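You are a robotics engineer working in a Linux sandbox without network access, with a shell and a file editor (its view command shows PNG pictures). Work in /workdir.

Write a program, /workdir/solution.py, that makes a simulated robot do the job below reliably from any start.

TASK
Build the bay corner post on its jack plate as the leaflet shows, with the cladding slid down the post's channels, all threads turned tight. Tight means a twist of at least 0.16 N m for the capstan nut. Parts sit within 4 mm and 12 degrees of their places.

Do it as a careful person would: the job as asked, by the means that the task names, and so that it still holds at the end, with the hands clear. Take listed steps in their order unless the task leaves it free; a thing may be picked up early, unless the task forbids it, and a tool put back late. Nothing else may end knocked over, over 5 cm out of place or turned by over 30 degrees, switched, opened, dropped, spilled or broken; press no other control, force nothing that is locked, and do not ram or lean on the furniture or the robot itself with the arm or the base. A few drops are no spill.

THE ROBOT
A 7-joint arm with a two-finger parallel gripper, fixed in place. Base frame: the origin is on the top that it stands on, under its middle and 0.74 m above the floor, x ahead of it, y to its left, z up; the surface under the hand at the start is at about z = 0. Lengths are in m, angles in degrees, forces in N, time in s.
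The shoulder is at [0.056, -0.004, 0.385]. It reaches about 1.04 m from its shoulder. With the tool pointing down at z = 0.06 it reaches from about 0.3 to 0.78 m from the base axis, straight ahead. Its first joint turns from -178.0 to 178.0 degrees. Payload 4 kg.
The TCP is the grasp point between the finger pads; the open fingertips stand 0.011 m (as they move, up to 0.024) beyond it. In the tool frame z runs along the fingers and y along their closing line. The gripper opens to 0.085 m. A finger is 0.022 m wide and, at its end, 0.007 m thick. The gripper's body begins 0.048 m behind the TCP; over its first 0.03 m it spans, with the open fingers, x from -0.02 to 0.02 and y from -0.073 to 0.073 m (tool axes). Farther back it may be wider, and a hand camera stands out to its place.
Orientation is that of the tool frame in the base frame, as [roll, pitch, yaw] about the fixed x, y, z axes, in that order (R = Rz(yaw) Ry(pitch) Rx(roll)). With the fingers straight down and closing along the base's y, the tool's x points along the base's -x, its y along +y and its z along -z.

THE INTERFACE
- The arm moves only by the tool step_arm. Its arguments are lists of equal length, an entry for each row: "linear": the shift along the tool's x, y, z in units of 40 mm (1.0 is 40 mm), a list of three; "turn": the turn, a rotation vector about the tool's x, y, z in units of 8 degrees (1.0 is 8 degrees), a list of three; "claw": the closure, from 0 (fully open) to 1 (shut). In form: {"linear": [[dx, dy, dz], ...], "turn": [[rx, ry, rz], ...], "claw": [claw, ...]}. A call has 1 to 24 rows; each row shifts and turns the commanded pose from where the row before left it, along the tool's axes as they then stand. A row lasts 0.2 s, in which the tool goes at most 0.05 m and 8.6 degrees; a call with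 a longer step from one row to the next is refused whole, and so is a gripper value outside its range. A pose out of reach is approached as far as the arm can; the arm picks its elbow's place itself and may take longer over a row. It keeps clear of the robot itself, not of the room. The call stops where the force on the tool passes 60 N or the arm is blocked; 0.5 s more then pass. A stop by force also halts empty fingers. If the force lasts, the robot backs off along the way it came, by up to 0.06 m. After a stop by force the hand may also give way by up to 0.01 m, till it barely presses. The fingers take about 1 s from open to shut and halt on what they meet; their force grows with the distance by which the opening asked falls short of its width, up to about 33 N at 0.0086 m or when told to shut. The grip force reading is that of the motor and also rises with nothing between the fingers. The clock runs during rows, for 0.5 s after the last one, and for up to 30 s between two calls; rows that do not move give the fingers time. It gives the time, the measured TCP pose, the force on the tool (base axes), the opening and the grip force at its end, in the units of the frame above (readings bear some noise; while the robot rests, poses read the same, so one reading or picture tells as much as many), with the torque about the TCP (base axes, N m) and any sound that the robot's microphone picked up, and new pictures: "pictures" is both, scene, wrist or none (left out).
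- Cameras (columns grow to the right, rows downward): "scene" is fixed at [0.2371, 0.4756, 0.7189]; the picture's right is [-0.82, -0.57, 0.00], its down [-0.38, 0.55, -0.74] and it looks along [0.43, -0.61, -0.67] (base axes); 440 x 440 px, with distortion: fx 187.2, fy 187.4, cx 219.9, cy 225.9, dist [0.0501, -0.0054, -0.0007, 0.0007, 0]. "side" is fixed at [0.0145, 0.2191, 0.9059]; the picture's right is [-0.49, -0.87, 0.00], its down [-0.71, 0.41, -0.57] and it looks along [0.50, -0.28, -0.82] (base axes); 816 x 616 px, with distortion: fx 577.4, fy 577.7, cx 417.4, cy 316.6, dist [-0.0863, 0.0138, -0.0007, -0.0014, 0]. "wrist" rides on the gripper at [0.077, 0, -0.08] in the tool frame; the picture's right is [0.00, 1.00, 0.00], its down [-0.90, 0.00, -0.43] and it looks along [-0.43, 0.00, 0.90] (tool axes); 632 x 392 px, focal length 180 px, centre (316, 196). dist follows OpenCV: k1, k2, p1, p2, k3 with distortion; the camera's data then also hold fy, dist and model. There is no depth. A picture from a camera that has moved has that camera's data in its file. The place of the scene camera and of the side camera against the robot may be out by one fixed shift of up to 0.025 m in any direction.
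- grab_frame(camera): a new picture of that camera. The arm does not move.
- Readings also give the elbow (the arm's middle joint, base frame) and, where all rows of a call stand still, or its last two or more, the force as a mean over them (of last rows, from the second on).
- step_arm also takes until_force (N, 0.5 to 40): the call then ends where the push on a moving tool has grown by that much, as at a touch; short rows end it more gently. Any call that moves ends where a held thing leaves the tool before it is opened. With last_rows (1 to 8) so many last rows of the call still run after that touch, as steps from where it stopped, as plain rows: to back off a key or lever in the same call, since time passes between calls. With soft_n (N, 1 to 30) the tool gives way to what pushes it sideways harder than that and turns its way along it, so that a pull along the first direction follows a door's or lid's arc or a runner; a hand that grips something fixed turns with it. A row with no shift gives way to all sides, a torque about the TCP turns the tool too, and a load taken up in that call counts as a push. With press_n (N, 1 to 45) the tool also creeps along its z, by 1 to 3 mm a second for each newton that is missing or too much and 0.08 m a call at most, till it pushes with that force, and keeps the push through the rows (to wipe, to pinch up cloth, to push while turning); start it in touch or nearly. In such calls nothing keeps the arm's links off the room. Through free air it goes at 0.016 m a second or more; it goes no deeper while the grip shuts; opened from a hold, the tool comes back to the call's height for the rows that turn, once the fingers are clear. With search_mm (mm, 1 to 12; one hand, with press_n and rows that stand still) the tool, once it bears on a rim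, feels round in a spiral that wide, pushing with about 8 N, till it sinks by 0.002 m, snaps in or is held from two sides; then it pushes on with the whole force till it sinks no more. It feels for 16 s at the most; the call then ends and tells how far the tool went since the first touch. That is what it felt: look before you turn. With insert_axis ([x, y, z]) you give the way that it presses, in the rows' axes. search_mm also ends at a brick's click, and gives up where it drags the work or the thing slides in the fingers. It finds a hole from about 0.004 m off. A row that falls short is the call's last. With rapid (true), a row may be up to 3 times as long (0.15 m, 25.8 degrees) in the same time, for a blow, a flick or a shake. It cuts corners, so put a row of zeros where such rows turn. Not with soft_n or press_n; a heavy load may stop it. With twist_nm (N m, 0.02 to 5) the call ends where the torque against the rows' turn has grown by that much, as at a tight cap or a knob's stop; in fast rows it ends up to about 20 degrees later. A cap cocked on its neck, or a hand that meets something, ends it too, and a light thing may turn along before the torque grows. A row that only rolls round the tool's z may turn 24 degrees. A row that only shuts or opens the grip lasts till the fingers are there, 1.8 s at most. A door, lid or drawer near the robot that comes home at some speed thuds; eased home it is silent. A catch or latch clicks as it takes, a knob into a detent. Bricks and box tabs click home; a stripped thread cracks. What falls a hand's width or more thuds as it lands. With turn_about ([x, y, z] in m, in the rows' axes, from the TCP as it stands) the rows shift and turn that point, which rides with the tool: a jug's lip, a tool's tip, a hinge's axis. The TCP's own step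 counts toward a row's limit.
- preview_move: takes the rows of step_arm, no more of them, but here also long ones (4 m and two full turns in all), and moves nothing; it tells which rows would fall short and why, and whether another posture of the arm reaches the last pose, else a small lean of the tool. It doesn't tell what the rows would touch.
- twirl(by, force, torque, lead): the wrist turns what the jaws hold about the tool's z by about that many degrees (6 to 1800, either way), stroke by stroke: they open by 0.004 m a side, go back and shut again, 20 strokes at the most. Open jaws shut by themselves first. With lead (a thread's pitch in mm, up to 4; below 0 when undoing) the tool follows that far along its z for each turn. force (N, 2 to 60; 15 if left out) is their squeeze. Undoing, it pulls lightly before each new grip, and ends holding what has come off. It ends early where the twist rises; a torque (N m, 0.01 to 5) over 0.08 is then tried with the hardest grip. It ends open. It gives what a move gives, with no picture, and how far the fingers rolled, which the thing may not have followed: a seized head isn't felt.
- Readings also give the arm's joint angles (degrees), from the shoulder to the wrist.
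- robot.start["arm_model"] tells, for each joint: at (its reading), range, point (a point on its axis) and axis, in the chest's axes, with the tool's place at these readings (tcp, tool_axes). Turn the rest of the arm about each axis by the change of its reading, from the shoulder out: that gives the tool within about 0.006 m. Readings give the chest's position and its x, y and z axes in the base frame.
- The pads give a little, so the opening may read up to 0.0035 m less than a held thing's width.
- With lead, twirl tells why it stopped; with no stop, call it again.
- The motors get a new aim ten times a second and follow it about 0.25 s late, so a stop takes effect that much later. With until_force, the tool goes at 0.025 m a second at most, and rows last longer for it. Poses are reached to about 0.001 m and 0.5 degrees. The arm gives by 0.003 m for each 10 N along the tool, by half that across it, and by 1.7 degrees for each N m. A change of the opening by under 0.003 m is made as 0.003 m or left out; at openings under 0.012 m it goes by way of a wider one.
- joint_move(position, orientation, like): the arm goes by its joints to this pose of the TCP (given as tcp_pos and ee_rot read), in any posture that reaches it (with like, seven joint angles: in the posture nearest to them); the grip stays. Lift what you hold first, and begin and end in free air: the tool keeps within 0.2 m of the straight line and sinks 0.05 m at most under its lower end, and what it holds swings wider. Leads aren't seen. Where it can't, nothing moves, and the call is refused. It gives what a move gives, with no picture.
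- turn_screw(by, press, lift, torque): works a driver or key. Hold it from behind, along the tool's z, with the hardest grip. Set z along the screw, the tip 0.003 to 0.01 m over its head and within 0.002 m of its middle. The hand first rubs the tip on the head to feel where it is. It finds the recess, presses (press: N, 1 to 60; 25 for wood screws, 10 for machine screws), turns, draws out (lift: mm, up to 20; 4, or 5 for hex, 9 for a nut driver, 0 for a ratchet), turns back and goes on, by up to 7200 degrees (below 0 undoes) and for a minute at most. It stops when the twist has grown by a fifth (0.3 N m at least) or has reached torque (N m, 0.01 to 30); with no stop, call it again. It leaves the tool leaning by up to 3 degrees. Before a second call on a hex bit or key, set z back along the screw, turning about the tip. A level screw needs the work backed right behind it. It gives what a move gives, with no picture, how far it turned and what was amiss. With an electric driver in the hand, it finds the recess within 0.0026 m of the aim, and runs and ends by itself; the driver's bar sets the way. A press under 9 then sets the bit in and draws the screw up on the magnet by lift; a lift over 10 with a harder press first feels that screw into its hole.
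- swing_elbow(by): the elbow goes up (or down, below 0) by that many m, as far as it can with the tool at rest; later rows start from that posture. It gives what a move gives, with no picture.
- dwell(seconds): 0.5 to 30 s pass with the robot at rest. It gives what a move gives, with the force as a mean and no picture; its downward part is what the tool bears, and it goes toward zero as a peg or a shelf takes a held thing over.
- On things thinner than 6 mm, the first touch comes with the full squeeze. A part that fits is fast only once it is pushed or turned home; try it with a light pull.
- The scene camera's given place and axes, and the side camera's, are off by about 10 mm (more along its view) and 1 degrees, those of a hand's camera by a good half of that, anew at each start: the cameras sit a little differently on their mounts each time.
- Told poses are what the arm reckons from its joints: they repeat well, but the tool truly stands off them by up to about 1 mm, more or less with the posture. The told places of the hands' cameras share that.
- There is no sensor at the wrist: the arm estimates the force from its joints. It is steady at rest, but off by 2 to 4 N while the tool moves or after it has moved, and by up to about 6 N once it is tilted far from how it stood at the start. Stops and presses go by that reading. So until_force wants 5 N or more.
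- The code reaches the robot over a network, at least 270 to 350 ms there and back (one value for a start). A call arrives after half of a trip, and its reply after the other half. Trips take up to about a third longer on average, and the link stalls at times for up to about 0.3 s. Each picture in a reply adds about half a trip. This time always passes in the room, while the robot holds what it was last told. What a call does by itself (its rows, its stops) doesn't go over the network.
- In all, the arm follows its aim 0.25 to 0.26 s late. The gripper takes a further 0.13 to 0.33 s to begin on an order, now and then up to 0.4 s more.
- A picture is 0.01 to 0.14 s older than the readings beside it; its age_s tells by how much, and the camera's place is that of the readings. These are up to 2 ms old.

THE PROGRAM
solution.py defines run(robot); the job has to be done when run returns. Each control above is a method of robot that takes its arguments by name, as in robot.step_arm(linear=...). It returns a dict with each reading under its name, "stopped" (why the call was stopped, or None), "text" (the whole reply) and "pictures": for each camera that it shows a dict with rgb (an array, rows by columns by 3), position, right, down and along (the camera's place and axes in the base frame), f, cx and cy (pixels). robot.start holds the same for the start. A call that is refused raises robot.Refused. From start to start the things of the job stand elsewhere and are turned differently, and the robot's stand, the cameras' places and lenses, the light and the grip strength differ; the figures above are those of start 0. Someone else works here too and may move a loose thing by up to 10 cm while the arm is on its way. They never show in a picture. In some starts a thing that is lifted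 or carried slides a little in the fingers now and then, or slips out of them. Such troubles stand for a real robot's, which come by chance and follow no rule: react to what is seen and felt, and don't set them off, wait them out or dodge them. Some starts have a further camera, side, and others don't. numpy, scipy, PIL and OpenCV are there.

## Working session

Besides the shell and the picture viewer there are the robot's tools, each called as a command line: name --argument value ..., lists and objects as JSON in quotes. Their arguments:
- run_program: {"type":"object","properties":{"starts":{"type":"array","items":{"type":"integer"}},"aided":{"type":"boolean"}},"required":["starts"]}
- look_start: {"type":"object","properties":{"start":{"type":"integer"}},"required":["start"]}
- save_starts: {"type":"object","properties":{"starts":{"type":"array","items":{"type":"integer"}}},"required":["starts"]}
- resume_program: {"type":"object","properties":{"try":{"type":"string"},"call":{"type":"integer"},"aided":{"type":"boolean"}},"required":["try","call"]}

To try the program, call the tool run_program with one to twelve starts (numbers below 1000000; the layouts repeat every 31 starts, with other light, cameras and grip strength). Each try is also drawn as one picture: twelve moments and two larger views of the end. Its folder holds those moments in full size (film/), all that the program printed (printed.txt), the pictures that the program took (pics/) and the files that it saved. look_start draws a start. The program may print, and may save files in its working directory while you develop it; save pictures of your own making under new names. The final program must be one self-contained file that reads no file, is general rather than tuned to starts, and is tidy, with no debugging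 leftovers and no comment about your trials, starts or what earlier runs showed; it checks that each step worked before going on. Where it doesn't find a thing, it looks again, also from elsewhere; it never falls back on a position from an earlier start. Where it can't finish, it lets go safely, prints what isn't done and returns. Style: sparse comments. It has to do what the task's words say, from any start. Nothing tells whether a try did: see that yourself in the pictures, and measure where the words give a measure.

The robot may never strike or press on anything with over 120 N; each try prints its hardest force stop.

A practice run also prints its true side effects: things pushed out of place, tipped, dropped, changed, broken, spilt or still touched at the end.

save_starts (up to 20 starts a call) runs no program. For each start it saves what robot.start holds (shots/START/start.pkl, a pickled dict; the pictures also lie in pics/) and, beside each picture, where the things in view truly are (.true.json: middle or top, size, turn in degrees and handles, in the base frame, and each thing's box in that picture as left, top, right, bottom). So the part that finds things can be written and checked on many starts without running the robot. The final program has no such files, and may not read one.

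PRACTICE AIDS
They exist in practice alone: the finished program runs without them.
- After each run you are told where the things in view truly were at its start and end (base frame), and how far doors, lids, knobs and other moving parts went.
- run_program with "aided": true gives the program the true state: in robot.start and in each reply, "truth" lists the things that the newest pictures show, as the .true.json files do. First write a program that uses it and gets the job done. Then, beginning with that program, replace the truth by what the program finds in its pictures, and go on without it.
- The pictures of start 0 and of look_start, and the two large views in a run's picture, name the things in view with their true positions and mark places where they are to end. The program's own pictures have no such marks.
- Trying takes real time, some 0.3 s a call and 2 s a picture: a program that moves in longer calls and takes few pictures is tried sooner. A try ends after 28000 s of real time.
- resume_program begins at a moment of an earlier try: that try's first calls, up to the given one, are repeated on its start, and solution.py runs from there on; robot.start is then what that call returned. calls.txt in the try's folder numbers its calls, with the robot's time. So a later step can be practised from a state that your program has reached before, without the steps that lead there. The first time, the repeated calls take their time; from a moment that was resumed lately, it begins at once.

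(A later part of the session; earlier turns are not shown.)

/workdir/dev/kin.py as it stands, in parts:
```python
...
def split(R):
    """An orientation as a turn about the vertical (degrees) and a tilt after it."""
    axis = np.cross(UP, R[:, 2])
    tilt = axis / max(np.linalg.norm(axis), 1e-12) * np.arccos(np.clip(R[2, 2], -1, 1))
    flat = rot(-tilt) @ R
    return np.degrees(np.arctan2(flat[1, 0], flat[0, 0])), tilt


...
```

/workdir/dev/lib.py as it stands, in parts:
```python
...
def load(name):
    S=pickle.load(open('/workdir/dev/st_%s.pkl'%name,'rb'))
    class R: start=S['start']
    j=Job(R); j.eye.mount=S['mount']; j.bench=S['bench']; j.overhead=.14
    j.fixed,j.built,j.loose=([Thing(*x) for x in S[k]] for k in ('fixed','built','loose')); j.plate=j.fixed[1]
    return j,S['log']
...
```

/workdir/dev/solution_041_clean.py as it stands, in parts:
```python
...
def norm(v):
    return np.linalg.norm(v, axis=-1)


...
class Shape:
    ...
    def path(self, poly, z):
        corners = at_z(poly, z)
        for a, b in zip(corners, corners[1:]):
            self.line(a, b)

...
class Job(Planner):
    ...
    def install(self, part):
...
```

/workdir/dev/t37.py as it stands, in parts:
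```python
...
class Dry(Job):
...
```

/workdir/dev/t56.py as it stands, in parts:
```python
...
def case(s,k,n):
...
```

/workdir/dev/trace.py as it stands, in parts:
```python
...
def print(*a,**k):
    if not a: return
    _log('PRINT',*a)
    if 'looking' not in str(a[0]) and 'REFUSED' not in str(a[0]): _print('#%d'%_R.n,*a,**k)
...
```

View /workdir/dev/v.jpg

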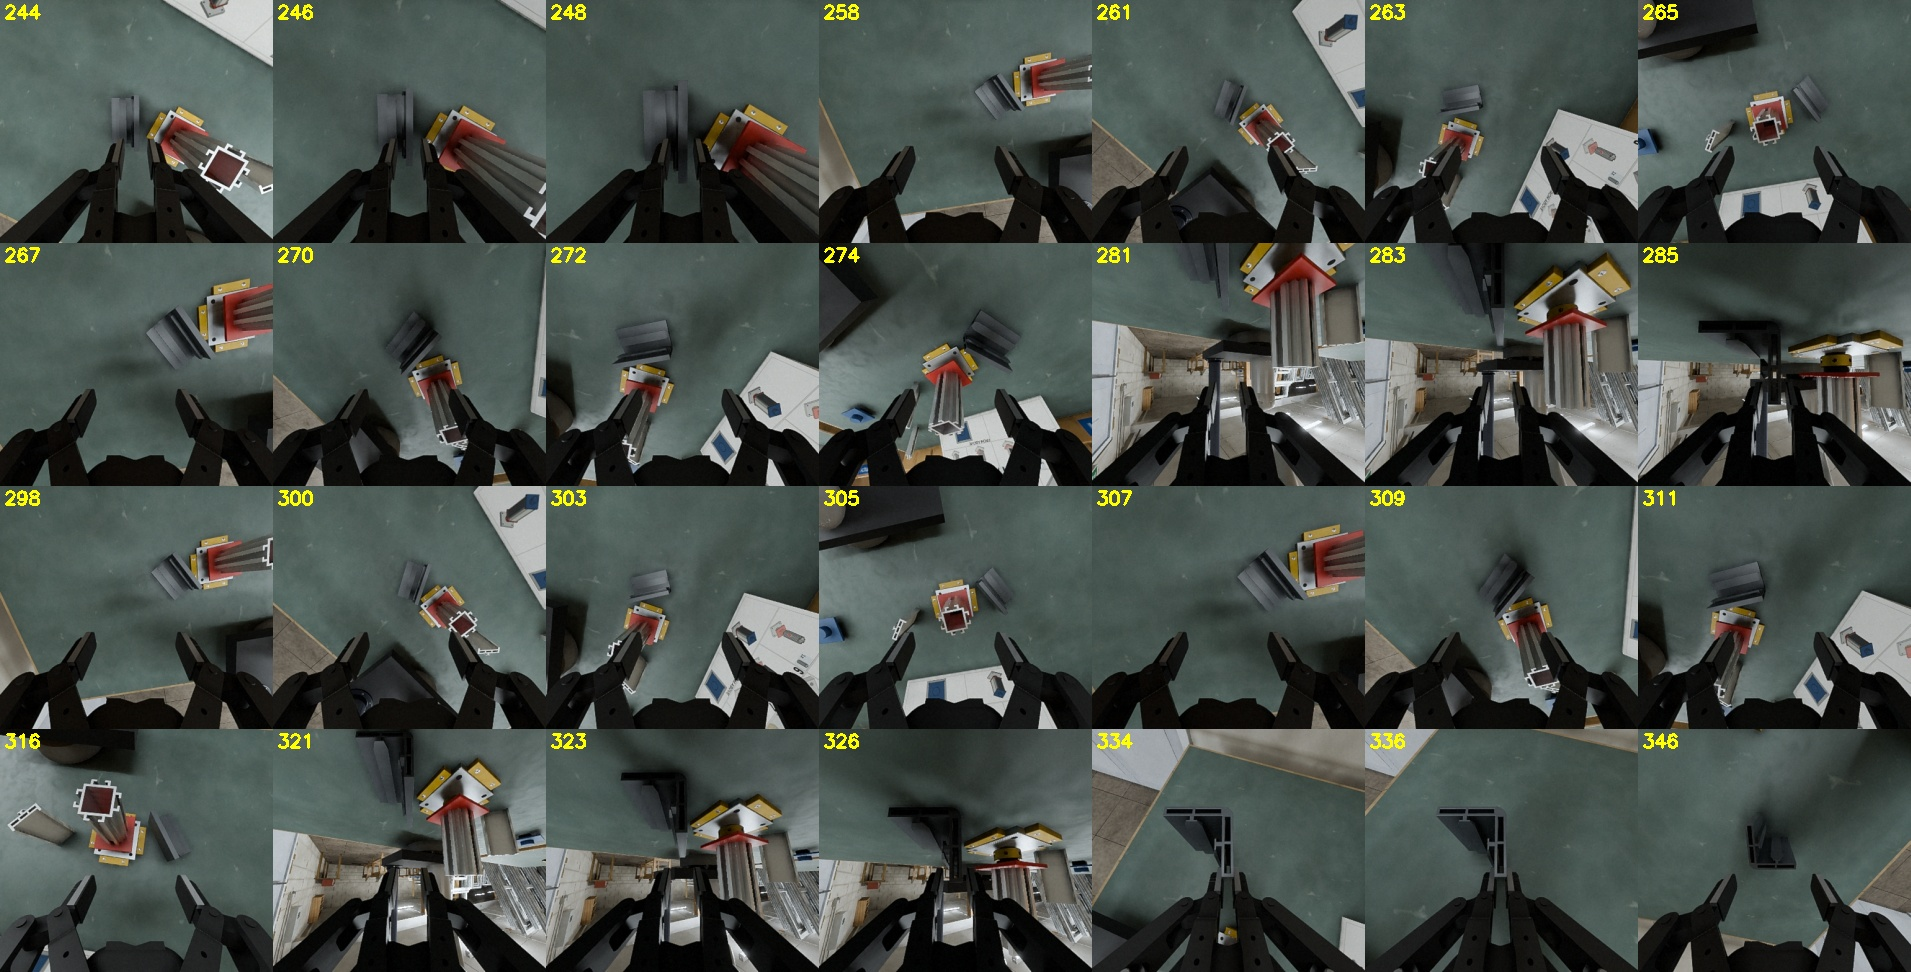

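```bash
cd /workdir; cat dev/dbg.py dev/trace.py dev/slips.py; ls -d runs/*/log.pkl | awk -F/ '{print $2}' | tr '\n' ' '; python3 - <<'E'
import json
d=json.load(open('/workdir/shots/0/pics/000_wrist.true.json')) if __import__('os').path.exists('/workdir/shots/0/pics/000_wrist.true.json') else None
print(json.dumps(d)[:900])
E
```

```text
import pickle, time
np.set_printoptions(precision=2,suppress=True,linewidth=220)
class Spy:
    def __init__(s,r): s.r=r; s.start=r.start; s.Refused=r.Refused; s.log=[('start',{},r.start)]; s.n=0
    def __getattr__(s,k):
        def f(**kw):
            s.n+=1
            if s.n==850: raise Trouble('DEV LIMIT')
            try: o=getattr(s.r,k)(**kw)
            except s.Refused as e: s.log.append((k,kw,str(e))); print('REFUSED',k,kw,e); raise
            s.log.append((k,kw,o))
            return o
        return f
    def save(s): pickle.dump(s.log,open('log.pkl','wb'))
def show(a,tag=''):
    o=a.reply
    extra=[l for l in o['text'].split('\n') if l.split(':')[0] not in ('time','tcp_pos','ee_rot','wrist_force','wrist_torque','finger_gap','grasp_force','joint angles','elbow',"joints allow a turn about the tool's z of",'chest position','chest axes')]
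    print('#%d'%a.robot.n,tag,'t',o['time'],'p',np.array(o['tcp_pos'])*1000,'F',o['wrist_force'],'T',o['wrist_torque'],'gap',o['finger_gap'],o['grasp_force'],'q3,7',o['joint angles'][2],o['joint angles'][6],extra or '')
def ps(T): return '%s tilt %s yaw %.2f'%(T[:3,3]*1000,np.degrees(T[:2,2]),bearing(T[:3,0]))
NAMES={'jack plate':'plate','capstan nut':'nut','thrust washer':'washer','post foot':'foot','corner post':'post','corner cover':'cover','frame adaptor':'adaptor','post head':'head','leaflet':'leaflet'}
def true_things(truth):
    out=[]
    for t in truth:
        k=NAMES.get(t['name'])
        if k is None: continue
        m=SHAPES[k].middle
        out.append(Thing(k,frame([*t['centre'][:2],t['foot_top_z'][0]],rot_z(t['yaw']))@frame([-m[0],-m[1],0])))
    return out

def quiet():
    import sys
    sys.stdout=open('dbg.txt','w',buffering=1)

_run=run; _print=print
def _log(*a): _print(*a,file=_F)
def _wrap(cls,name,fmt):
    f=getattr(cls,name)
    def g(s,*a,**k):
        try: r=f(s,*a,**k)
        except Exception as e:
            _log('#%d'%_R.n,name,'RAISED',repr(e)); raise
        t=fmt(s,r,*a,**k)
        if t is not None: _log('#%d'%_R.n,name,t)
        return r
    setattr(cls,name,g)
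def _rel(s,T): return ps(inv(s.bench)@T)
def _plan(s,r,p): return p.kind+(' none' if not r else ' lean %d w %d play %d goal %s'%(r[1].lean,r[1].width*1000,r[2]*1000,r[3] if np.ndim(r[3])==0 else _rel(s,r[3])))
def _arm(s): o=s.arm.reply; return 't %.0f z %.1f F %s gap %.1f stop %s'%(o['time'],o['tcp_pos'][2]*1000,o['wrist_force'],o['finger_gap']*1000,(s.arm.stopped or '')[:30])
def _err(p):
    for k,kw,o in _R.log[::-1]:
        if k=='grab_frame':
            c=[t for t in o.get('truth') or [] if NAMES.get(t['name'])==p.kind]
            if not c: return ''
            t=min(c,key=lambda t:norm(p.middle-t['centre']))
            return 'ERR %s tilt %.0f/%.0f'%(np.round((p.middle-t['centre'])*1000,1),tilt(p.pose),t.get('tilt',-1))
_wrap(Eye,'calibrate',lambda s,r,*a:'%s %s'%(r,ps(inv(NOMINAL_MOUNT)@s.mount)))
_S=0
def _srch(s,r,*a,**k):
    global _S; _S=r[1]
_wrap(Eye,'search',_srch)
_wrap(Eye,'fit',lambda s,r,shape,pose,views,sigma,*a,**k:None if sigma[0] not in (1.5,2) or 'pivot' in k else '   %s q%.2f s%.2f d %s %s'%([n for n in SHAPES if SHAPES[n] is shape][0],r[1],_S,(apply(r[0],shape.middle)-apply(pose,shape.middle))*1000,rotvec(r[0][:3,:3]@pose[:3,:3].T)))
_wrap(Job,'find_leaflet',lambda s,r,v:'%d views %s'%(len(v),_rel(s,s.fixed[2].pose)))
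_wrap(Job,'candidates',lambda s,r,k,c,l,n:'%s %s %s %s'%(k.kind,l,np.array([m for m,_ in r[:4]]),_rel(s,r[0][1])))
_wrap(Job,'inspect',lambda s,r,k,p:'%s %.2f %s %s'%(k.kind,r[0],_rel(s,r[1]),_err(Thing(k.kind,r[1]))))
_cg=Job.check_grip
def _cg2(s,v):
    global _Q
    _Q=[]; g=s.grip; _cg(s,v); d=inv(g)@s.grip
    _log('#%d'%_R.n,'   grip',s.held.kind,np.array(_Q),'d',(apply(s.grip,s.held.shape.middle)-apply(g,s.held.shape.middle))*1000,g[:3,:3]@rotvec(d[:3,:3]),_err(s.held))
Job.check_grip=_cg2; _Q=[]
_wrap(Eye,'fit',lambda s,r,*a,**k:_Q.append(r[1]))
_j=judge
def judge(*a,**k):
    global _M
    r=_j(*a,**k); _M=r[0]; _MS.append(_M); return r
_MS=[0,0]
_wrap(Job,'confirm',lambda s,r,p,v,*a:None if r and _M>.5 else '  %s %s m%.2f %.2f %s'%(p.kind,r,_MS[-2],_M,_err(p)))
_wrap(Job,'plan_seating',_plan); _wrap(Job,'plan_shifting',_plan)
_wrap(Job,'pick',lambda s,r,p,*a:p.kind+' '+_arm(s))
_wrap(Job,'lower',lambda s,r,T,f,*a:None if f==10 and r else '  %d %s %s'%(f,_arm(s),s.held and 'part z %.1f'%(s.held.pose[2,3]*1000)))
_wrap(Job,'insert',lambda s,r,p,t:'%s %s %s'%(p.kind,r,_rel(s,p.pose)))
_wrap(Job,'screw',lambda s,r,p:_rel(s,p.pose)+' '+_arm(s))
_wrap(Job,'look_back',lambda s,r,p:'%s %s %s'%(p.kind,_rel(s,p.pose),_err(p)))
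_wrap(Job,'find_on_stack',lambda s,r,p,v:'%s %s m%.2f %s %s'%(p.kind,r,_M,_rel(s,p.pose),_err(p)))
_wrap(Job,'turn_stack',lambda s,r,a:'%.1f'%a if abs(a)>2 else None)
_wrap(Job,'stand',lambda s,r,p,*a:p.kind)
_wrap(Job,'refind',lambda s,r,p,v:p.kind+' '+_rel(s,p.pose))
def print(*a,**k):
    if not a: return
    _log('PRINT',*a)
    if 'looking' not in str(a[0]) and 'REFUSED' not in str(a[0]): _print('#%d'%_R.n,*a,**k)
def run(robot):
    global _F,_R
    _F=open('dbg.txt','w',buffering=1); _R=Spy(robot)
    try: _run(_R)
    except Exception:
        import traceback; _log(traceback.format_exc()); raise
    finally: _R.save()
_wrap(Job,'plan_pushing',lambda s,r,p:'%s %s'%(p.kind,r and 'top %s lean %.0f gap %.0f stroke %s from %s to %s'%(r[3],180-tilt(r[0]),r[1]*1000,r[2]*1000,p.middle*1000,(p.middle+r[2])*1000)))
_wrap(Job,'descend',lambda s,r,*a:None if r else 'TOUCH '+_arm(s))
import pickle,sys,glob,numpy as np
for d in sorted(sum([glob.glob('/workdir/runs/%s_start*'%r) for r in sys.argv[1:]],[])):
    try: L=pickle.load(open(d+'/log.pkl','rb'))
    except Exception as e: continue
    t0=None; n=0; out=[]
    for i,(k,kw,o) in enumerate(L):
        if isinstance(o,str): continue
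        if k=='step_arm' and kw['claw'][-1]==1 and t0 is None: t0=o['time']; p0=np.array(o['tcp_pos']); g0=o['finger_gap']; i0=i; n+=1
        elif t0 is not None and 'finger_gap' in o:
            if k=='step_arm' and kw['claw'][-1]<1: t0=None
            elif 'left the' in (o['stopped'] or '') or o['finger_gap']<g0-.005:
                out.append('#%d w%.0f %s call+%d dt %.1f d %s %s'%(i,g0*1000,k,i-i0,o['time']-t0,np.round((np.array(o['tcp_pos'])-p0)*1000),(o['stopped'] or '')[:25])); t0=None
    print(d[-11:],n,'grips'); [print('    ',x) for x in out]
004_start3 005_start3 006_start3 008_start16 009_start16 010_start24 010_start25 012_start0 012_start1 012_start10 012_start11 012_start2 012_start3 012_start4 012_start5 012_start6 012_start7 012_start8 012_start9 013_start12 013_start13 013_start14 013_start15 013_start17 013_start18 013_start19 013_start20 013_start21 013_start22 013_start28 013_start29 014_start0 014_start16 014_start24 014_start25 015_start0 015_start1 015_start10 015_start11 015_start2 015_start3 015_start4 015_start5 015_start6 015_start7 015_start8 015_start9 016_start0 016_start12 016_start13 016_start14 016_start15 016_start17 016_start18 016_start3 017_start19 017_start20 017_start21 017_start22 018_start4 019_start4 020_start4 021_start4 022_start4 022_start9 023_start14 023_start19 023_start23 023_start26 023_start27 023_start3 023_start30 023_start9 024_start30 024_start61 025_start200 025_start201 025_start202 025_start203 025_start204 025_start205 025_start206 025_start207 025_start208 025_start209 025_start210 025_start211 026_start211 026_start217 026_start218 026_start219 026_start221 026_start222 026_start223 026_start224 026_start225 026_start227 026_start228 026_start229 027_start217 027_start225 027_start9 028_start231 028_start232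 028_start233 028_start234 028_start235 028_start236 028_start237 028_start238 028_start239 028_start240 028_start241 028_start242 029_start234 029_start238 029_start239 029_start241 030_start12 030_start28 030_start6 030_start9 031_start1 031_start2 031_start5 031_start8 032_start243 032_start244 032_start246 032_start247 032_start248 032_start249 032_start250 032_start251 032_start252 032_start253 032_start254 033_start245 034_start255 034_start256 034_start257 034_start258 034_start259 034_start260 034_start261 034_start262 034_start263 034_start264 034_start265 034_start266 036_start267 036_start268 036_start269 036_start270 036_start271 036_start272 036_start273 036_start274 036_start275 036_start276 036_start308 036_start309 037_start0 037_start1 037_start2 037_start4 037_start6 037_start9 039_start1 039_start11 039_start14 039_start28 039_start6 039_start9 040_start11 040_start14 040_start28 040_start4 040_start6 040_start9 {"time_s": 0.0, "things": [{"name": "thrust washer", "centre": [0.58, -0.137, 0.004], "size": [0.036, 0.036, 0.008], "yaw": 87.0, "tilt": 0, "foot_top_z": [0.0, 0.008], "box": [391, 228, 407, 242]}, {"name": "post foot", "centre": [0.387, 0.071, 0.015], "size": [0.08, 0.08, 0.03], "yaw": -31.0, "tilt": 0, "foot_top_z": [0.0, 0.03], "box": [489, 128, 552, 182]}, {"name": "corner post", "centre": [0.42, 0.185, 0.055], "size": [0.054, 0.054, 0.11], "yaw": 130.0, "tilt": 0, "foot_top_z": [0.0, 0.11], "box": [549, 158, 632, 208]}, {"name": "frame adaptor", "centre": [0.584, 0.059, 0.055], "size": [0.022, 0.054, 0.11], "yaw": 53.0, "tilt": 0, "foot_top_z": [0.0, 0.11], "box": [466, 227, 538, 279]}, {"name": "frame adaptor", "centre": [0.672, -0.426, 0.055], "size": [0.022, 0.054, 0.11], "yaw": -35.0, "tilt": 0, "foot_top_z": [0.0, 0.11], "box": [264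, 257, 294, 307]}, {"name": "corner cover", "
```

```bash
cd /workdir; cat > dev/ends.py <<'E'
import pickle,sys,glob,numpy as np
for d in sorted(sum([glob.glob('/workdir/runs/%s_start*'%r) for r in sys.argv[1:]],[])):
    try: L=pickle.load(open(d+'/log.pkl','rb'))
    except Exception as e: continue
    seq={}
    for i,(k,kw,o) in enumerate(L):
        if isinstance(o,str) or k!='grab_frame': continue
        for t in o.get('truth') or []:
            if t['name'] in('corner post','corner cover','frame adaptor'):
                c=0 if t['tilt']<35 else 2 if t['tilt']>145 else 1
                seq.setdefault(t['name'],[]).append((i,c,t['tilt'],t['yaw']))
    for n,s in seq.items():
        if any(c for _,c,_,_ in s):
            print(d.split('/')[-1],n,'lying seen',sum(c==1 for _,c,_,_ in s),'first',[x for x in s if x[1]==1][:1],'upside-down seen',sum(c==2 for _,c,_,_ in s),'last',s[-1],flush=True)
    del L
E
timeout 560 python3 dev/ends.py 023 026 027 028 029 032 034 036
```

```text
023_start19 corner cover lying seen 15 first [(238, 1, 90, 22.0)] upside-down seen 0 last (382, 0, 0, -178.0)
023_start27 corner cover lying seen 46 first [(251, 1, 90, -36.0)] upside-down seen 0 last (511, 0, 0, -136.0)
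023_start3 frame adaptor lying seen 22 first [(218, 1, 90, 147.0)] upside-down seen 52 last (442, 0, 0, 0.0)
023_start9 corner cover lying seen 11 first [(243, 1, 90, -106.0)] upside-down seen 38 last (437, 2, 180, 136.0)
026_start211 frame adaptor lying seen 11 first [(396, 1, 90, -136.0)] upside-down seen 14 last (487, 0, 0, -135.0)
026_start218 frame adaptor lying seen 33 first [(198, 1, 90, 132.0)] upside-down seen 5 last (411, 0, 0, 134.0)
026_start219 frame adaptor lying seen 10 first [(187, 1, 90, -147.0)] upside-down seen 0 last (318, 0, 0, 45.0)
028_start238 corner cover lying seen 24 first [(182, 1, 57, 130.0)] upside-down seen 0 last (236, 1, 57, 130.0)
028_start241 frame adaptor lying seen 11 first [(218, 1, 90, -25.0)] upside-down seen 0 last (681, 0, 0, 0.0)
029_start234 frame adaptor lying seen 11 first [(250, 1, 90, 76.0)] upside-down seen 31 last (386, 2, 180, -135.0)
029_start239 corner post lying seen 19 first [(152, 1, 90, 71.0)] upside-down seen 0 last (201, 1, 90, -156.0)
034_start255 corner cover lying seen 11 first [(153, 1, 90, -37.0)] upside-down seen 23 last (301, 2, 180, 135.0)
034_start260 frame adaptor lying seen 10 first [(238, 1, 90, 131.0)] upside-down seen 17 last (345, 2, 180, 90.0)
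034_start263 frame adaptor lying seen 32 first [(294, 1, 90, 41.0)] upside-down seen 36 last (519, 2, 180, 0.0)
036_start268 corner post lying seen 11 first [(200, 1, 90, 45.0)] upside-down seen 0 last (399, 0, 0, -135.0)
036_start269 frame adaptor lying seen 20 first [(212, 1, 90, 86.0)] upside-down seen 0 last (381, 0, 0, -135.0)
036_start270 frame adaptor lying seen 11 first [(200, 1, 90, 73.0)] upside-down seen 36 last (349, 0, 0, 90.0)
036_start273 frame adaptor lying seen 11 first [(226, 1, 90, 132.0)] upside-down seen 0 last (410, 0, 0, -135.0)
036_start308 corner post lying seen 11 first [(133, 1, 90, 115.0)] upside-down seen 0 last (347, 0, 0, 135.0)
036_start309 frame adaptor lying seen 11 first [(188, 1, 90, -1.0)] upside-down seen 0 last (311, 0, 0, 0.0)
```

```bash
cd /workdir; for r in 034_start255 034_start260 034_start263 036_start270 036_start268 036_start269; do echo == $r; grep -n "PRINT\|refind\|plan_shifting\|stand " runs/$r/dbg.txt | cut -c1-190 | head -24; done; cat dev/replay.py
```

```text
== 034_start255
57:PRINT the cover slipped out of the fingers; looking for it
62:#174 refind cover [-130.67 -196.18   37.36] tilt [-56.67  -8.47] yaw 98.50
64:#174 plan_shifting cover lean 19 w 10 play 16 goal [ -67.41 -224.19    0.  ] tilt [0. 0.] yaw -4.99
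69:#204 stand cover
112:PRINT The post is built.
== 034_start260
37:PRINT the foot slipped out of the fingers; looking for it
41:#112 refind foot [ -4.   133.69   0.6 ] tilt [-0.  0.] yaw 48.14
55:PRINT the post slipped out of the fingers; looking for it
59:#167 refind post [-345.4   108.36   -0.08] tilt [0.   0.04] yaw 44.72
83:PRINT the adaptor slipped out of the fingers; looking for it
90:#252 refind adaptor [ 90.29 140.03  43.15] tilt [41.97 39.01] yaw 168.94
92:#252 plan_shifting adaptor lean 59 w 54 play 16 goal [  65.33 -237.34    0.  ] tilt [0. 0.] yaw 120.04
97:#276 stand adaptor
130:PRINT The post is built.
== 034_start263
14:#28 plan_shifting nut lean 20 w 44 play 16 goal [-222.92 -156.5    -1.5 ] tilt [0. 0.] yaw -29.79
19:#46 stand nut
42:PRINT the washer slipped out of the fingers; looking for it
46:#118 refind washer [232.66  81.85  -0.68] tilt [0. 0.] yaw 90.20
90:PRINT the adaptor slipped out of the fingers; looking for it
94:#251 refind adaptor [158.66  -5.35  -0.06] tilt [-0.04  0.05] yaw 142.37
108:PRINT the adaptor slipped out of the fingers; looking for it
112:#315 refind adaptor [264.77 244.66  42.77] tilt [57.29  0.91] yaw 22.05
114:#315 plan_shifting adaptor lean 39 w 54 play 16 goal [273.04  52.63   0.  ] tilt [0. 0.] yaw 150.21
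116:#327 stand RAISED Lost('the adaptor slipped out of the fingers')
117:PRINT the adaptor slipped out of the fingers; looking for it
121:#352 refind adaptor [273.29 192.64  42.26] tilt [10.32 56.36] yaw 176.49
123:#352 plan_shifting adaptor lean 59 w 54 play 16 goal [276.74  74.07   0.  ] tilt [0. 0.] yaw -169.79
125:#363 stand RAISED Lost('the adaptor slipped out of the fingers')
126:PRINT the adaptor slipped out of the fingers; looking for it
130:#383 refind adaptor [272.87 295.16  42.31] tilt [  3.62 -57.18] yaw -165.28
132:#383 plan_shifting adaptor lean 49 w 54 play 16 goal [276.74  74.07   0.  ] tilt [0. 0.] yaw -169.79
137:#407 stand adaptor
151:PRINT the head slipped out of the fingers; looking for it
155:#464 refind head [252.42  77.77   7.68] tilt [-16.39  27.56] yaw 120.76
159:PRINT the head slipped out of the fingers; looking for it
163:#495 refind head [242.62  65.98   7.37] tilt [-27.49 -16.43] yaw -149.10
174:PRINT The post is built.
== 036_start270
77:PRINT the adaptor slipped out of the fingers; looking for it
81:#220 refind adaptor [182.98 -61.76 -20.44] tilt [ 54.81 -16.69] yaw -91.01
83:#220 plan_shifting adaptor lean 59 w 54 play 16 goal [  31.51 -219.73    0.  ] tilt [0. 0.] yaw -120.04
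88:#242 stand adaptor
92:PRINT the adaptor slipped out of the fingers; looking for it
96:#272 refind adaptor [  34.62 -217.45    0.25] tilt [-0.01 -0.04] yaw -120.11
110:PRINT the head slipped out of the fingers; looking for it
114:#325 refind head [104.42 109.35   7.57] tilt [32.02 -0.94] yaw -1.72
127:PRINT The post is built.
== 036_start268
13:#31 plan_shifting cover lean 0 w 10 play 16 goal [218.24  33.3    0.  ] tilt [0. 0.] yaw -25.07
18:#48 stand cover
22:PRINT the nut slipped out of the fingers; looking for it
26:#76 refind nut [126.47 125.1   -0.39] tilt [-0.  0.] yaw 134.94
30:PRINT the nut slipped out of the fingers; looking for it
34:#105 refind nut [124.33 123.91  -0.39] tilt [ 0. -0.] yaw 134.94
70:PRINT the post slipped out of the fingers; looking for it
75:#214 refind post [-190.19  -88.73   26.84] tilt [  0.18 -57.3 ] yaw -161.81
77:#214 plan_shifting post lean 59 w 54 play 16 goal [ -37.91 -200.71    0.  ] tilt [0. 0.] yaw 134.93
82:#242 stand post
109:PRINT the adaptor slipped out of the fingers; looking for it
113:#327 refind adaptor [  97.08 -233.71   -1.02] tilt [0.   0.02] yaw 24.17
146:PRINT The post is built.
== 036_start269
16:PRINT the nut slipped out of the fingers; looking for it
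23:#64 refind nut [94.87 61.65 -0.39] tilt [ 0. -0.] yaw 135.05
78:PRINT the adaptor slipped out of the fingers; looking for it
82:#227 refind adaptor [141.98 -89.37  43.58] tilt [-38.43 -42.5 ] yaw 100.44
84:#227 plan_shifting adaptor lean 39 w 54 play 16 goal [  25.   -229.68    0.  ] tilt [0. 0.] yaw -4.96
89:#250 stand adaptor
103:PRINT the adaptor slipped out of the fingers; looking for it
110:#307 refind adaptor [142.09 121.9   43.4 ] tilt [38.45 42.48] yaw 130.13
112:#307 plan_shifting adaptor lean 59 w 54 play 16 goal [339.19 133.41   0.  ] tilt [0. 0.] yaw -24.96
117:#326 stand adaptor
140:PRINT The post is built.
import pickle,sys,io,contextlib,os
class Halt(BaseException): pass
class Replay:
    class Refused(Exception): pass
    def __init__(s,log,stop): s.log=log; s.start=log[0][2]; s.i=0; s.stop=stop
    def __getattr__(s,k):
        def f(**kw):
            s.i+=1
            if s.i>s.stop or s.i>=len(s.log): raise Halt
            name,_,o=s.log[s.i]
            if name!=k: print('DIVERGED at',s.i,name,k,file=sys.stderr); raise Halt
            if isinstance(o,str): raise s.Refused(o)
            return o
        return f
def replay(run,stop=10**9,src=None,quiet=True):
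    "runs the try's own program against its log; gives the namespace, the job and the log"
    d='/workdir/runs/'+run
    log=pickle.load(open(d+'/log.pkl','rb'))
    ns={}; exec(compile(open(src or d+'/solution.py').read(),'sol','exec'),ns)
    ns['Spy'].save=lambda s:None; os.makedirs('/tmp/rp',exist_ok=True); os.chdir('/tmp/rp')
    jobs=[]; init=ns['Job'].__init__
    def hook(s,*a): jobs.append(s); init(s,*a)
    ns['Job'].__init__=hook
    with contextlib.redirect_stdout(io.StringIO() if quiet else sys.stdout):
        try: ns['run'](Replay(log,stop))
        except Halt: pass
        except Exception as e:
            import traceback; traceback.print_exc()
    return ns,jobs[0],log
```

```bash
cd /workdir; cat > dev/ends2.py <<'E'
import pickle,sys,glob,numpy as np
from scipy.spatial.transform import Rotation as Ro
out={}
for r in sys.argv[1:]:
    L=pickle.load(open('/workdir/runs/%s/log.pkl'%r,'rb'))
    for k,kw,o in L:
        if not isinstance(o,str): o.pop('pictures',None)
    out[r]=L
pickle.dump(out,open('/workdir/dev/light.pkl','wb'))
E
python3 dev/ends2.py 023_start19 023_start27 023_start3 023_start9 026_start211 026_start218 026_start219 028_start238 028_start241 029_start234 029_start239 034_start255 034_start260 034_start263 036_start268 036_start269 036_start270 036_start273 036_start308 036_start309
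cat > dev/ends3.py <<'E'
import pickle,sys,numpy as np
from scipy.spatial.transform import Rotation as Ro
np.set_printoptions(precision=2,suppress=True,linewidth=220)
D=pickle.load(open('/workdir/dev/light.pkl','rb'))
P=('corner post','corner cover','frame adaptor')
R=lambda o:Ro.from_euler('xyz',o['ee_rot'],degrees=True).as_matrix()
b=lambda v:np.degrees(np.arctan2(v[1],v[0]))
def near(L,i,step,p,name=None,rad=.3,want=None):
    while 0<=i<len(L):
        o=L[i][2]
        if L[i][0]=='grab_frame':
            c=[t for t in o.get('truth') or [] if (t['name']==name if name else True) and np.linalg.norm(np.subtract(t['centre'],p)[:2])<rad and (want is None or want(t))]
            if c: return min(c,key=lambda t:np.linalg.norm(np.subtract(t['centre'],p)))
        i+=step
for r,L in D.items():
    print('==',r); g=None
    for i,(k,kw,o) in enumerate(L):
        if isinstance(o,str) or 'tcp_pos' not in o: continue
        if k=='step_arm' and kw['claw'][-1]==1 and g is None:
            t=near(L,i,-1,o['tcp_pos']); g=(i,o,t)
        elif g and k!='grab_frame':
            i0,o0,t0=g
            slip='left the' in (o['stopped'] or '') or o['finger_gap']<o0['finger_gap']-.005
            if slip or (k=='step_arm' and kw['claw'][-1]<1):
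                g=None
                if t0['name'] not in P: continue
                dR=R(o)@R(o0).T; c=np.array(o['tcp_pos'])+dR@np.subtract(t0['centre'],o0['tcp_pos'])
                if slip:
                    t1=near(L,i,1,c,t0['name'],.35,lambda t:t['centre'][2]<.08 and not (np.linalg.norm(np.subtract(t['centre'],c)[:2])>.06 and t['tilt']<5 and t['name']==P[2]))
                    if t1 is None: print('  slip',i,t0['name'],'?'); continue
                    d=np.subtract(t1['centre'],c)
                    print('  slip #%d(+%d) %s tilt0 %d yaw0 %d | held z %.0f moved %s turned %.0f | now tilt %d yaw %d d %.0f @%.0f | close %.0f lean %.0f@%.0f w%.0f'%(i,i-i0,t0['name'][-5:],t0['tilt'],t0['yaw'],c[2]*1000,np.round((c-t0['centre'])*1000)[:2],np.degrees(Ro.from_matrix(dR).magnitude()),t1['tilt'],t1['yaw'],np.linalg.norm(d[:2])*1000,b(d),b(R(o)[:,1]),np.degrees(np.arccos(-R(o)[2,2])),b(R(o)[:,2]),o0['finger_gap']*1000))
                elif 45<t0['tilt']<135:
                    t1=near(L,i,1,c,t0['name'],.03)
                    if t1: print('  stood #%d yaw0 %d -> tilt %d; true axis was @%.0f'%(i,t0['yaw'],t1['tilt'],b(dR.T@[0,0,1 if t1['tilt']<90 else -1])))
E
python3 dev/ends3.py
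```

```text
== 023_start19
  slip #232(+1) cover tilt0 0 yaw0 -27 | held z 165 moved [-0.  1.] turned 0 | now tilt 90 yaw 22 d 86 @-78 | close 63 lean 0@18 w64
  stood #284 yaw0 22 -> tilt 0; true axis was @-68
== 023_start27
  slip #245(+1) cover tilt0 0 yaw0 48 | held z 150 moved [-0. -1.] turned 0 | now tilt 90 yaw -36 d 83 @90 | close 138 lean 10@-131 w64
  slip #277(+2) cover tilt0 90 yaw0 -36 | held z 240 moved [ 239. -184.] turned 106 | now tilt 90 yaw -124 d 74 @-8 | close -120 lean 11@-30 w10
  slip #320(+2) cover tilt0 90 yaw0 -124 | held z 263 moved [-68.  -2.] turned 75 | now tilt 90 yaw 100 d 205 @167 | close -159 lean 37@112 w10
  slip #358(+3) cover tilt0 90 yaw0 100 | held z 220 moved [228. -88.] turned 96 | now tilt 90 yaw 25 d 122 @-69 | close -39 lean 67@49 w10
  stood #396 yaw0 25 -> tilt 0; true axis was @-65
== 023_start3
  slip #213(+1) aptor tilt0 0 yaw0 -93 | held z 135 moved [ 0. -1.] turned 0 | now tilt 90 yaw 147 d 77 @79 | close -3 lean 0@-48 w54
  slip #245(+2) aptor tilt0 90 yaw0 147 | held z 347 moved [-123.  228.] turned 139 | now tilt 90 yaw 85 d 102 @155 | close 88 lean 69@-2 w54
  stood #286 yaw0 85 -> tilt 180; true axis was @-5
  slip #320(+2) aptor tilt0 0 yaw0 -121 | held z 229 moved [-59. 273.] turned 93 | now tilt 0 yaw -34 d 20 @-49 | close 62 lean 0@-54 w54
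== 023_start9
  slip #237(+1) cover tilt0 0 yaw0 -30 | held z 202 moved [-9. -5.] turned 0 | now tilt 90 yaw -106 d 110 @13 | close 60 lean 0@-3 w64
  stood #286 yaw0 -106 -> tilt 180; true axis was @-16
== 026_start211
  slip #313(+1) cover tilt0 0 yaw0 117 | held z 157 moved [ 0. -1.] turned 0 | now tilt 0 yaw 117 d 2 @62 | close -63 lean 0@27 w64
  slip #390(+2) aptor tilt0 0 yaw0 63 | held z 234 moved [35.  6.] turned 36 | now tilt 90 yaw -136 d 89 @122 | close -171 lean 0@-145 w54
  stood #440 yaw0 -136 -> tilt 180; true axis was @142
== 026_start218
  slip #192(+4) aptor tilt0 0 yaw0 39 | held z 230 moved [ -32. -223.] turned 160 | now tilt 90 yaw 132 d 75 @-172 | close -30 lean 3@66 w54
  slip #231(+1) aptor tilt0 90 yaw0 132 | held z 84 moved [-0. -1.] turned 0 | now tilt 90 yaw 42 d 2 @56 | close -48 lean 20@-137 w54
  stood #273 yaw0 42 -> tilt 180; true axis was @-138
  slip #286(+1) aptor tilt0 180 yaw0 -140 | held z 150 moved [-0.  0.] turned 0 | now tilt 90 yaw 105 d 86 @26 | close -50 lean 0@130 w54
  stood #327 yaw0 105 -> tilt 0; true axis was @-165
== 026_start219
  slip #181(+2) aptor tilt0 0 yaw0 58 | held z 233 moved [33. 71.] turned 6 | now tilt 90 yaw -147 d 143 @-75 | close 142 lean 0@34 w54
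  stood #218 yaw0 -147 -> tilt 0; true axis was @-57
== 028_start238
  slip #176(+1) cover tilt0 0 yaw0 128 | held z 146 moved [ 1. -0.] turned 0 | now tilt 57 yaw 130 d 51 @81 | close -142 lean 0@-7 w64
== 028_start241
  slip #140(+1) cover tilt0 0 yaw0 -114 | held z 135 moved [1. 0.] turned 0 | now tilt 0 yaw -117 d 20 @-130 | close -24 lean 0@111 w64
  slip #212(+2) aptor tilt0 0 yaw0 -163 | held z 213 moved [  7. 105.] turned 54 | now tilt 90 yaw -25 d 87 @-111 | close -18 lean 0@-81 w54
  stood #254 yaw0 -25 -> tilt 0; true axis was @-115
== 029_start234
  slip #198(+1) cover tilt0 0 yaw0 140 | held z 160 moved [0. 0.] turned 0 | now tilt 0 yaw 140 d 2 @-154 | close -40 lean 0@158 w65
  slip #244(+1) aptor tilt0 0 yaw0 73 | held z 180 moved [0. 0.] turned 0 | now tilt 90 yaw 76 d 88 @-12 | close 163 lean 0@-107 w54
  stood #289 yaw0 76 -> tilt 180; true axis was @-14
== 029_start239
  slip #146(+1)  post tilt0 0 yaw0 118 | held z 167 moved [0. 0.] turned 0 | now tilt 90 yaw 71 d 83 @160 | close 27 lean 0@91 w54
  slip #181(+3)  post tilt0 90 yaw0 71 | held z 195 moved [-10. -24.] turned 47 | now tilt 90 yaw -156 d 126 @-136 | close 30 lean 34@174 w56
== 034_start255
  slip #147(+1) cover tilt0 0 yaw0 -39 | held z 191 moved [ 1. -0.] turned 0 | now tilt 90 yaw -37 d 130 @62 | close 141 lean 0@51 w64
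== 034_start260
  slip #147(+1)  post tilt0 0 yaw0 -45 | held z 200 moved [-1.  0.] turned 0 | now tilt 0 yaw -45 d 2 @-121 | close -45 lean 0@135 w54
  slip #232(+2) aptor tilt0 0 yaw0 -176 | held z 227 moved [-256. -173.] turned 80 | now tilt 90 yaw 131 d 127 @51 | close -166 lean 16@-81 w54
== 034_start263
  slip #232(+1) aptor tilt0 0 yaw0 53 | held z 131 moved [ 1. -0.] turned 0 | now tilt 0 yaw 52 d 2 @178 | close 142 lean 0@34 w54
  slip #288(+2) aptor tilt0 0 yaw0 -133 | held z 216 moved [-31. 141.] turned 44 | now tilt 90 yaw 41 d 147 @-69 | close 2 lean 0@-62 w54
  slip #327(+2) aptor tilt0 90 yaw0 41 | held z 203 moved [-49.  11.] turned 42 | now tilt 90 yaw -105 d 57 @27 | close -149 lean 44@82 w54
  slip #363(+1) aptor tilt0 90 yaw0 -105 | held z 225 moved [-0. -0.] turned 0 | now tilt 90 yaw 92 d 10 @134 | close -101 lean 20@-10 w54
  stood #406 yaw0 92 -> tilt 180; true axis was @3
== 036_start268
  slip #194(+1)  post tilt0 0 yaw0 56 | held z 143 moved [-7. -6.] turned 0 | now tilt 90 yaw 45 d 78 @143 | close -34 lean 0@56 w54
  stood #241 yaw0 45 -> tilt 0; true axis was @135
  slip #308(+1) aptor tilt0 0 yaw0 -108 | held z 130 moved [0. 0.] turned 0 | now tilt 0 yaw -111 d 23 @-177 | close -18 lean 0@27 w54
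== 036_start269
  slip #206(+1) aptor tilt0 0 yaw0 142 | held z 201 moved [-0. -0.] turned 0 | now tilt 90 yaw 86 d 116 @105 | close -128 lean 0@-64 w54
  stood #249 yaw0 86 -> tilt 0; true axis was @93
  slip #291(+3) aptor tilt0 0 yaw0 -41 | held z 232 moved [347. 235.] turned 55 | now tilt 90 yaw -177 d 139 @-96 | close -6 lean 1@-82 w54
  stood #325 yaw0 -177 -> tilt 0; true axis was @-87
== 036_start270
  slip #194(+1) aptor tilt0 0 yaw0 86 | held z 200 moved [-1.  0.] turned 0 | now tilt 90 yaw 73 d 106 @-35 | close 176 lean 0@86 w54
  stood #241 yaw0 73 -> tilt 180; true axis was @-17
  slip #253(+1) aptor tilt0 180 yaw0 -120 | held z 130 moved [-0.  1.] turned 0 | now tilt 180 yaw -120 d 2 @12 | close -30 lean 0@15 w54
== 036_start273
  slip #221(+1) aptor tilt0 0 yaw0 134 | held z 136 moved [-0.  0.] turned 0 | now tilt 90 yaw 132 d 78 @-142 | close -136 lean 0@44 w54
  stood #263 yaw0 132 -> tilt 0; true axis was @-138
  slip #303(+1) aptor tilt0 0 yaw0 63 | held z 231 moved [0. 0.] turned 0 | now tilt 0 yaw 66 d 9 @160 | close 153 lean 0@-72 w54
  slip #338(+2) aptor tilt0 0 yaw0 66 | held z 238 moved [101.  35.] turned 104 | now tilt 0 yaw 157 d 12 @-156 | close -101 lean 0@-56 w54
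== 036_start308
  slip #127(+1)  post tilt0 0 yaw0 4 | held z 157 moved [ 1. -0.] turned 0 | now tilt 90 yaw 115 d 82 @20 | close -86 lean 0@139 w54
  stood #166 yaw0 115 -> tilt 0; true axis was @25
  slip #265(+4) aptor tilt0 0 yaw0 -139 | held z 240 moved [-251.  130.] turned 142 | now tilt 0 yaw 86 d 20 @-7 | close 169 lean 0@-146 w54
== 036_start309
  slip #151(+1) aptor tilt0 0 yaw0 1 | held z 152 moved [-1. -1.] turned 0 | now tilt 0 yaw 1 d 1 @49 | close 91 lean 0@-63 w54
  slip #182(+2) aptor tilt0 0 yaw0 1 | held z 235 moved [-201.    5.] turned 1 | now tilt 90 yaw -1 d 90 @57 | close 90 lean 0@-135 w54
  stood #235 yaw0 -1 -> tilt 0; true axis was @89
```

```bash
cd /workdir; cat dev/t56.py; echo ------; cat dev/t83.py; echo ------; cat dev/chaos5.py; echo -----; cat dev/lib.py; grep -n "either_end\|side_grasps\|best_lay\|reaches(" src/*.py
```

```text
"dry run of dropped parts: t56.py half seed [cases]"
from t37 import *
import io,contextlib
def setup(s,k):
    j=Dry(R); j.arm=FakeArm(j); j.picks=0; th=[Thing(*x) for x in lay[s]]; j.overhead=.14
    j.plate=[t for t in th if t.kind=='plate'][0]; j.bench=j.plate.pose; j.fixed+=[j.plate]+[t for t in th if t.kind=='leaflet']
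    j.loose=[t for t in th if t.kind in ORDER]; parts=sorted(j.loose,key=lambda t:ORDER.index(t.kind))
    for p in parts[:k]:
        p.pose=j.seat(p,j.turns(p)[0]); p.pose[2,3]-=.012*(p.kind=='nut'); j.loose.remove(p); j.built.append(p)
    T=hand_pose(j.plate.middle+UP*.3,bearing(j.plate.middle)); j.arm.swing(T,j.kin.solve(T))
    return j,parts[k]
def case(s,k,n):
    j,p=setup(s,k); rng=np.random.default_rng([s,k,n]); home=p.middle*[1,1,0]
    RS=rests(p.kind,(0,)); RS=RS[1:] if p.kind in PROFILES else RS
    while True:
        at=home+(j.plate.middle*[1,1,0]-home)*rng.uniform()*(rng.uniform()<.3)+np.r_[rng.normal(0,.07 if p.kind in PROFILES else .04,2),0]
        P=frame(at,rot_z(rng.uniform(0,360)))@RS[rng.integers(len(RS))]
        x,y,_=apply(inv(j.bench),at)
        if abs(x)<.56 and -.32<y<.36 and min(t.distance(p.shape,P) for t in j.others(p))>0: break
    p.pose=P; return j,p
def attempt(s,k,n):
    j,p=case(s,k,n); P=p.pose; near={t.kind:round(t.distance(p.shape,P)*1000) for t in j.others(p) if t.distance(p.shape,P)<.03}
    at=p.middle; rest=np.round(P[2,:3],1)
    try:
        with contextlib.redirect_stdout(io.StringIO()): j.install(p)
        return 'ok %s pushes %d picks %d bad %d'%((s,k,n),getattr(j,'pushed',0),j.picks,j.arm.bad) if getattr(j,'pushed',0)>1 or j.arm.bad else None
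    except Trouble as e:
        return '%s %s: %s at %s r %.2f bench %s ax %d up %s %s picks %d'%((s,k,n),p.kind,str(e)[-17:],np.round(at[:2],2),norm(at[:2]-[.056,0]),np.round(apply(inv(j.bench),at)[:2],2),wrap(bearing(P[:3,2])-bearing(at),180),rest,near,j.picks)
if __name__=='__main__':
    if len(sys.argv)>3: C=eval(open(sys.argv[3]).read())
    else: C=[(s,k,n+10*int(sys.argv[2])) for s in sorted(lay) for k in range(8) for n in range(3 if 3<=k<=6 else 1)]
    C=C[int(sys.argv[1])::2]; bad=0
    for c in C:
        r=attempt(*c)
        if r: bad+=1; print(r,flush=True)
    print('failed',bad,'of',len(C))
------
"toppled profiles that slide until they touch something: t83.py half seed [casefile]"
import t56
from t56 import *
def case(s,k,n):
    j,p=setup(s,k); rng=np.random.default_rng([s,k,n,7]); home=p.middle*[1,1,0]
    RS=rests(p.kind,(0,))[1:]
    while True:
        a=home+(j.plate.middle*[1,1,0]-home)*rng.uniform()*(rng.uniform()<.35)
        d=rng.uniform(0,360); far=rng.uniform(.06,.13); R0=RS[rng.integers(len(RS))]
        R0=frame(R=rot_z(d+rng.normal(0,25)))@R0
        for r in np.arange(far,.03,-.002):
            at=a+polar(r,d); P=shifted(R0,at)
            if min(t.distance(p.shape,P) for t in j.others(p))>0.0005: break
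        else: continue
        x,y,_=apply(inv(j.bench),at)
        if abs(x)<.56 and -.32<y<.36: break
    p.pose=P; return j,p
t56.case=case
if __name__=='__main__':
    if len(sys.argv)>3: C=eval(open(sys.argv[3]).read())
    else: C=[(s,k,n+10*int(sys.argv[2])) for s in sorted(lay) for k in range(3,7) for n in range(3)]
    C=C[int(sys.argv[1])::2]; bad=0
    for c in C:
        r=attempt(*c)
        if r and not r.startswith('ok'): bad+=1; print(r,flush=True)
    print('failed',bad,'of',len(C))
------

def _try(s,part,f):
    try: f()
    except Lost as e:
        _log('PRINT',e); s.recover(e.part,part); return False
    return True
def _inst(s,part):
    if part.kind not in PROFILES: return
    rng=np.random.default_rng(int(abs(part.pose[0,3])*1e7))
    def topple():
        plan=s.plan_shifting(part)
        if not plan: return
        s.pick(part,*plan[:3])
        if norm(part.middle[:2])<.55: s.travel(raised(plan[3],.15)@inv(s.grip)); s.go(raised(s.arm.aim,-.11))
        else: s.go(*s.ladder(s.arm.aim,.04)[1:])
        for _ in range(40):
            P=swung(s.arm.aim,s.arm.aim[:3,3],polar(28,rng.uniform(0,360)))
            if s.kin.solve(P) is not None and s.room(P)>.01: s.go(P); break
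        s.arm.open_to(s.width+0.02); s.arm.follow([s.arm.aim]*3); s.arm.follow([raised(s.arm.aim,.02),raised(s.arm.aim,.04)]); s.arm.open_to(0); s.check_move()
    _try(s,part,topple)
    if tilt(part.pose)<20: return
    s.pushers=lambda p:[]; plan=s.plan_pushing(part); del s.pushers
    _log('CHAOS drag',part.kind,bool(plan),'up',np.round(part.pose[2,:3],1),'ax %.0f'%wrap(bearing(part.pose[:3,2])-bearing(part.middle),180))
    if plan:
        m=part.middle; _try(s,part,lambda:s.push(part,*plan)); _log('CHAOS moved',(part.middle-m)*1000,'of',plan.stroke*1000)
    plan=s.best_pick(part,side_grasps(part.kind),.01,s.best_lay)
    _log('CHAOS lay',part.kind,plan and (plan[1].lean,plan[1].width),'up',np.round(part.pose[2,:3],1))
    if plan:
        _try(s,part,lambda:(s.pick(part,*plan[:3]),s.stand(part,plan[3]))); _log('CHAOS laid',(part.middle-apply(plan[3],part.shape.middle))*1000)
    for _ in range(4):
        if _try(s,part,lambda:s.shift([part])): break
    _log('CHAOS end',part.kind,round(tilt(part.pose)))
Job.install=_inst
-----
import glob,sys
for f in sorted(glob.glob('/workdir/src/[a-z]_*.py'))+['/workdir/dev/dbg.py']:
    exec(compile(open(f).read(),f,'exec'))
def overlay(eye,things,v,k=4,r=85,gamma=.7,c=None):
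    uvs=[]
    for t in things:
        s=Sight(v,eye.camera(v),t.shape,t.pose,[o for o in things if o is not t]); uvs.append(v.pixels(apply(inv(eye.camera(v))@t.pose,s.points)))
    if c is None: c=(uvs[0].max(0)+uvs[0].min(0))/2 if len(uvs[0]) else np.array([316,196])
    c=np.clip(np.array(c).astype(int),r,[632-r,392-r])
    im=(255*(v.packed[c[1]-r:c[1]+r,c[0]-r:c[0]+r,::-1]/256/255)**gamma).astype(np.uint8)
    im=cv2.resize(im,None,fx=k,fy=k,interpolation=cv2.INTER_CUBIC).copy()
    for uv,col in zip(uvs,[(0,255,0),(255,0,255),(255,255,0),(0,128,255)]*5):
        for p in (uv-c+r+.5)*k-.5: cv2.circle(im,tuple(np.round(p).astype(int).tolist()),1,col,-1)
    return im
def tile(ims,n,f='/workdir/dev/v.jpg'):
    ims=list(ims)
    while len(ims)%n: ims.append(ims[0]*0)
    cv2.imwrite(f,np.vstack([np.hstack(ims[i:i+n]) for i in range(0,len(ims),n)]))
def load(name):
    S=pickle.load(open('/workdir/dev/st_%s.pkl'%name,'rb'))
    class R: start=S['start']
    j=Job(R); j.eye.mount=S['mount']; j.bench=S['bench']; j.overhead=.14
    j.fixed,j.built,j.loose=([Thing(*x) for x in S[k]] for k in ('fixed','built','loose')); j.plate=j.fixed[1]
    return j,S['log']
def views_of(log,a,b):
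    out=[]; gap=.085
    for i,(k,kw,o) in enumerate(log[:b+1]):
        if isinstance(o,str): continue
        gap=o.get('finger_gap',gap)
        if k=='grab_frame' and i>=a: v=View(o['pictures']['wrist'],gap); v.truth=o.get('truth'); v.call=i; out.append(v)
    return out
src/e_finder.py:33:def either_end(kind, pose):
src/e_finder.py:46:    return max(either_end(part.kind, pose), key=lambda P: P[:3, 2] @ towards)
src/h_planner.py:69:def side_grasps(kind):
src/h_planner.py:146:    def reaches(self, part, choices):
src/h_planner.py:149:        for pose, grasp in itertools.product(either_end(part.kind, part.pose), choices):
src/h_planner.py:168:        for cost, pose, grasp in self.reaches(part, choices):
src/h_planner.py:216:    def best_lay(self, part, grasp):
src/h_planner.py:226:                or self.best_pick(part, side_grasps(part.kind), 0.01, self.best_lay))
```

```bash
cd /workdir/dev; cat > t90.py <<'E'
"toppled profiles: failures, picks and end-for-end fits. t90.py half seed [touch]"
import t56,t37
from t56 import *
if len(sys.argv)>3: import t83
_pick=Dry.pick
def pick(s,part,*a):
    if isinstance(a[0],np.ndarray):
        if a[0] is not part.pose: part.flipped=not getattr(part,'flipped',False)
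        s.want=a[1].width; s.picks+=1; Job.pick(s,part,*a)
    else: s.want=a[0].width; s.picks+=1; Job.pick(s,part,*a)
Dry.pick=pick
C=[(s,k,n+10*int(sys.argv[2])) for s in sorted(lay) for k in range(3,7) for n in range(3)][int(sys.argv[1])::2]
fails=[]; flips=0; picks=[]; pushes=0; bad=0
for c in C:
    j,p=t56.case(*c); P=p.pose; at=p.middle
    try:
        with contextlib.redirect_stdout(io.StringIO()) as o: j.install(p)
        flips+=getattr(p,'flipped',False); picks.append(j.picks); pushes+='pushed' in o.getvalue(); bad+=j.arm.bad>0
        if j.picks>4: print(c,p.kind,'picks',j.picks,np.round(P[2,:3],1),flush=True)
    except Trouble as e: fails.append(c); print(c,p.kind,e,'r %.2f'%norm(at[:2]),np.round(P[2,:3],1),'picks',j.picks,flush=True)
print('cases',len(C),'fails',len(fails),'flips',flips,'picks',np.bincount(picks),'pushed',pushes,'bad',bad)
E
export OMP_NUM_THREADS=1; time (python3 t90.py 0 0 t > o0.txt 2>&1 & python3 t90.py 1 0 t > o1.txt 2>&1; wait); cat o0.txt o1.txt
```

```text
cases 186 fails 0 flips 67 picks [  0  10 166  10] pushed 10 bad 0
cases 186 fails 0 flips 79 picks [  0   9 169   8] pushed 10 bad 1
real	5m43.256s
user	10m51.190s
sys	0m14.780s
```

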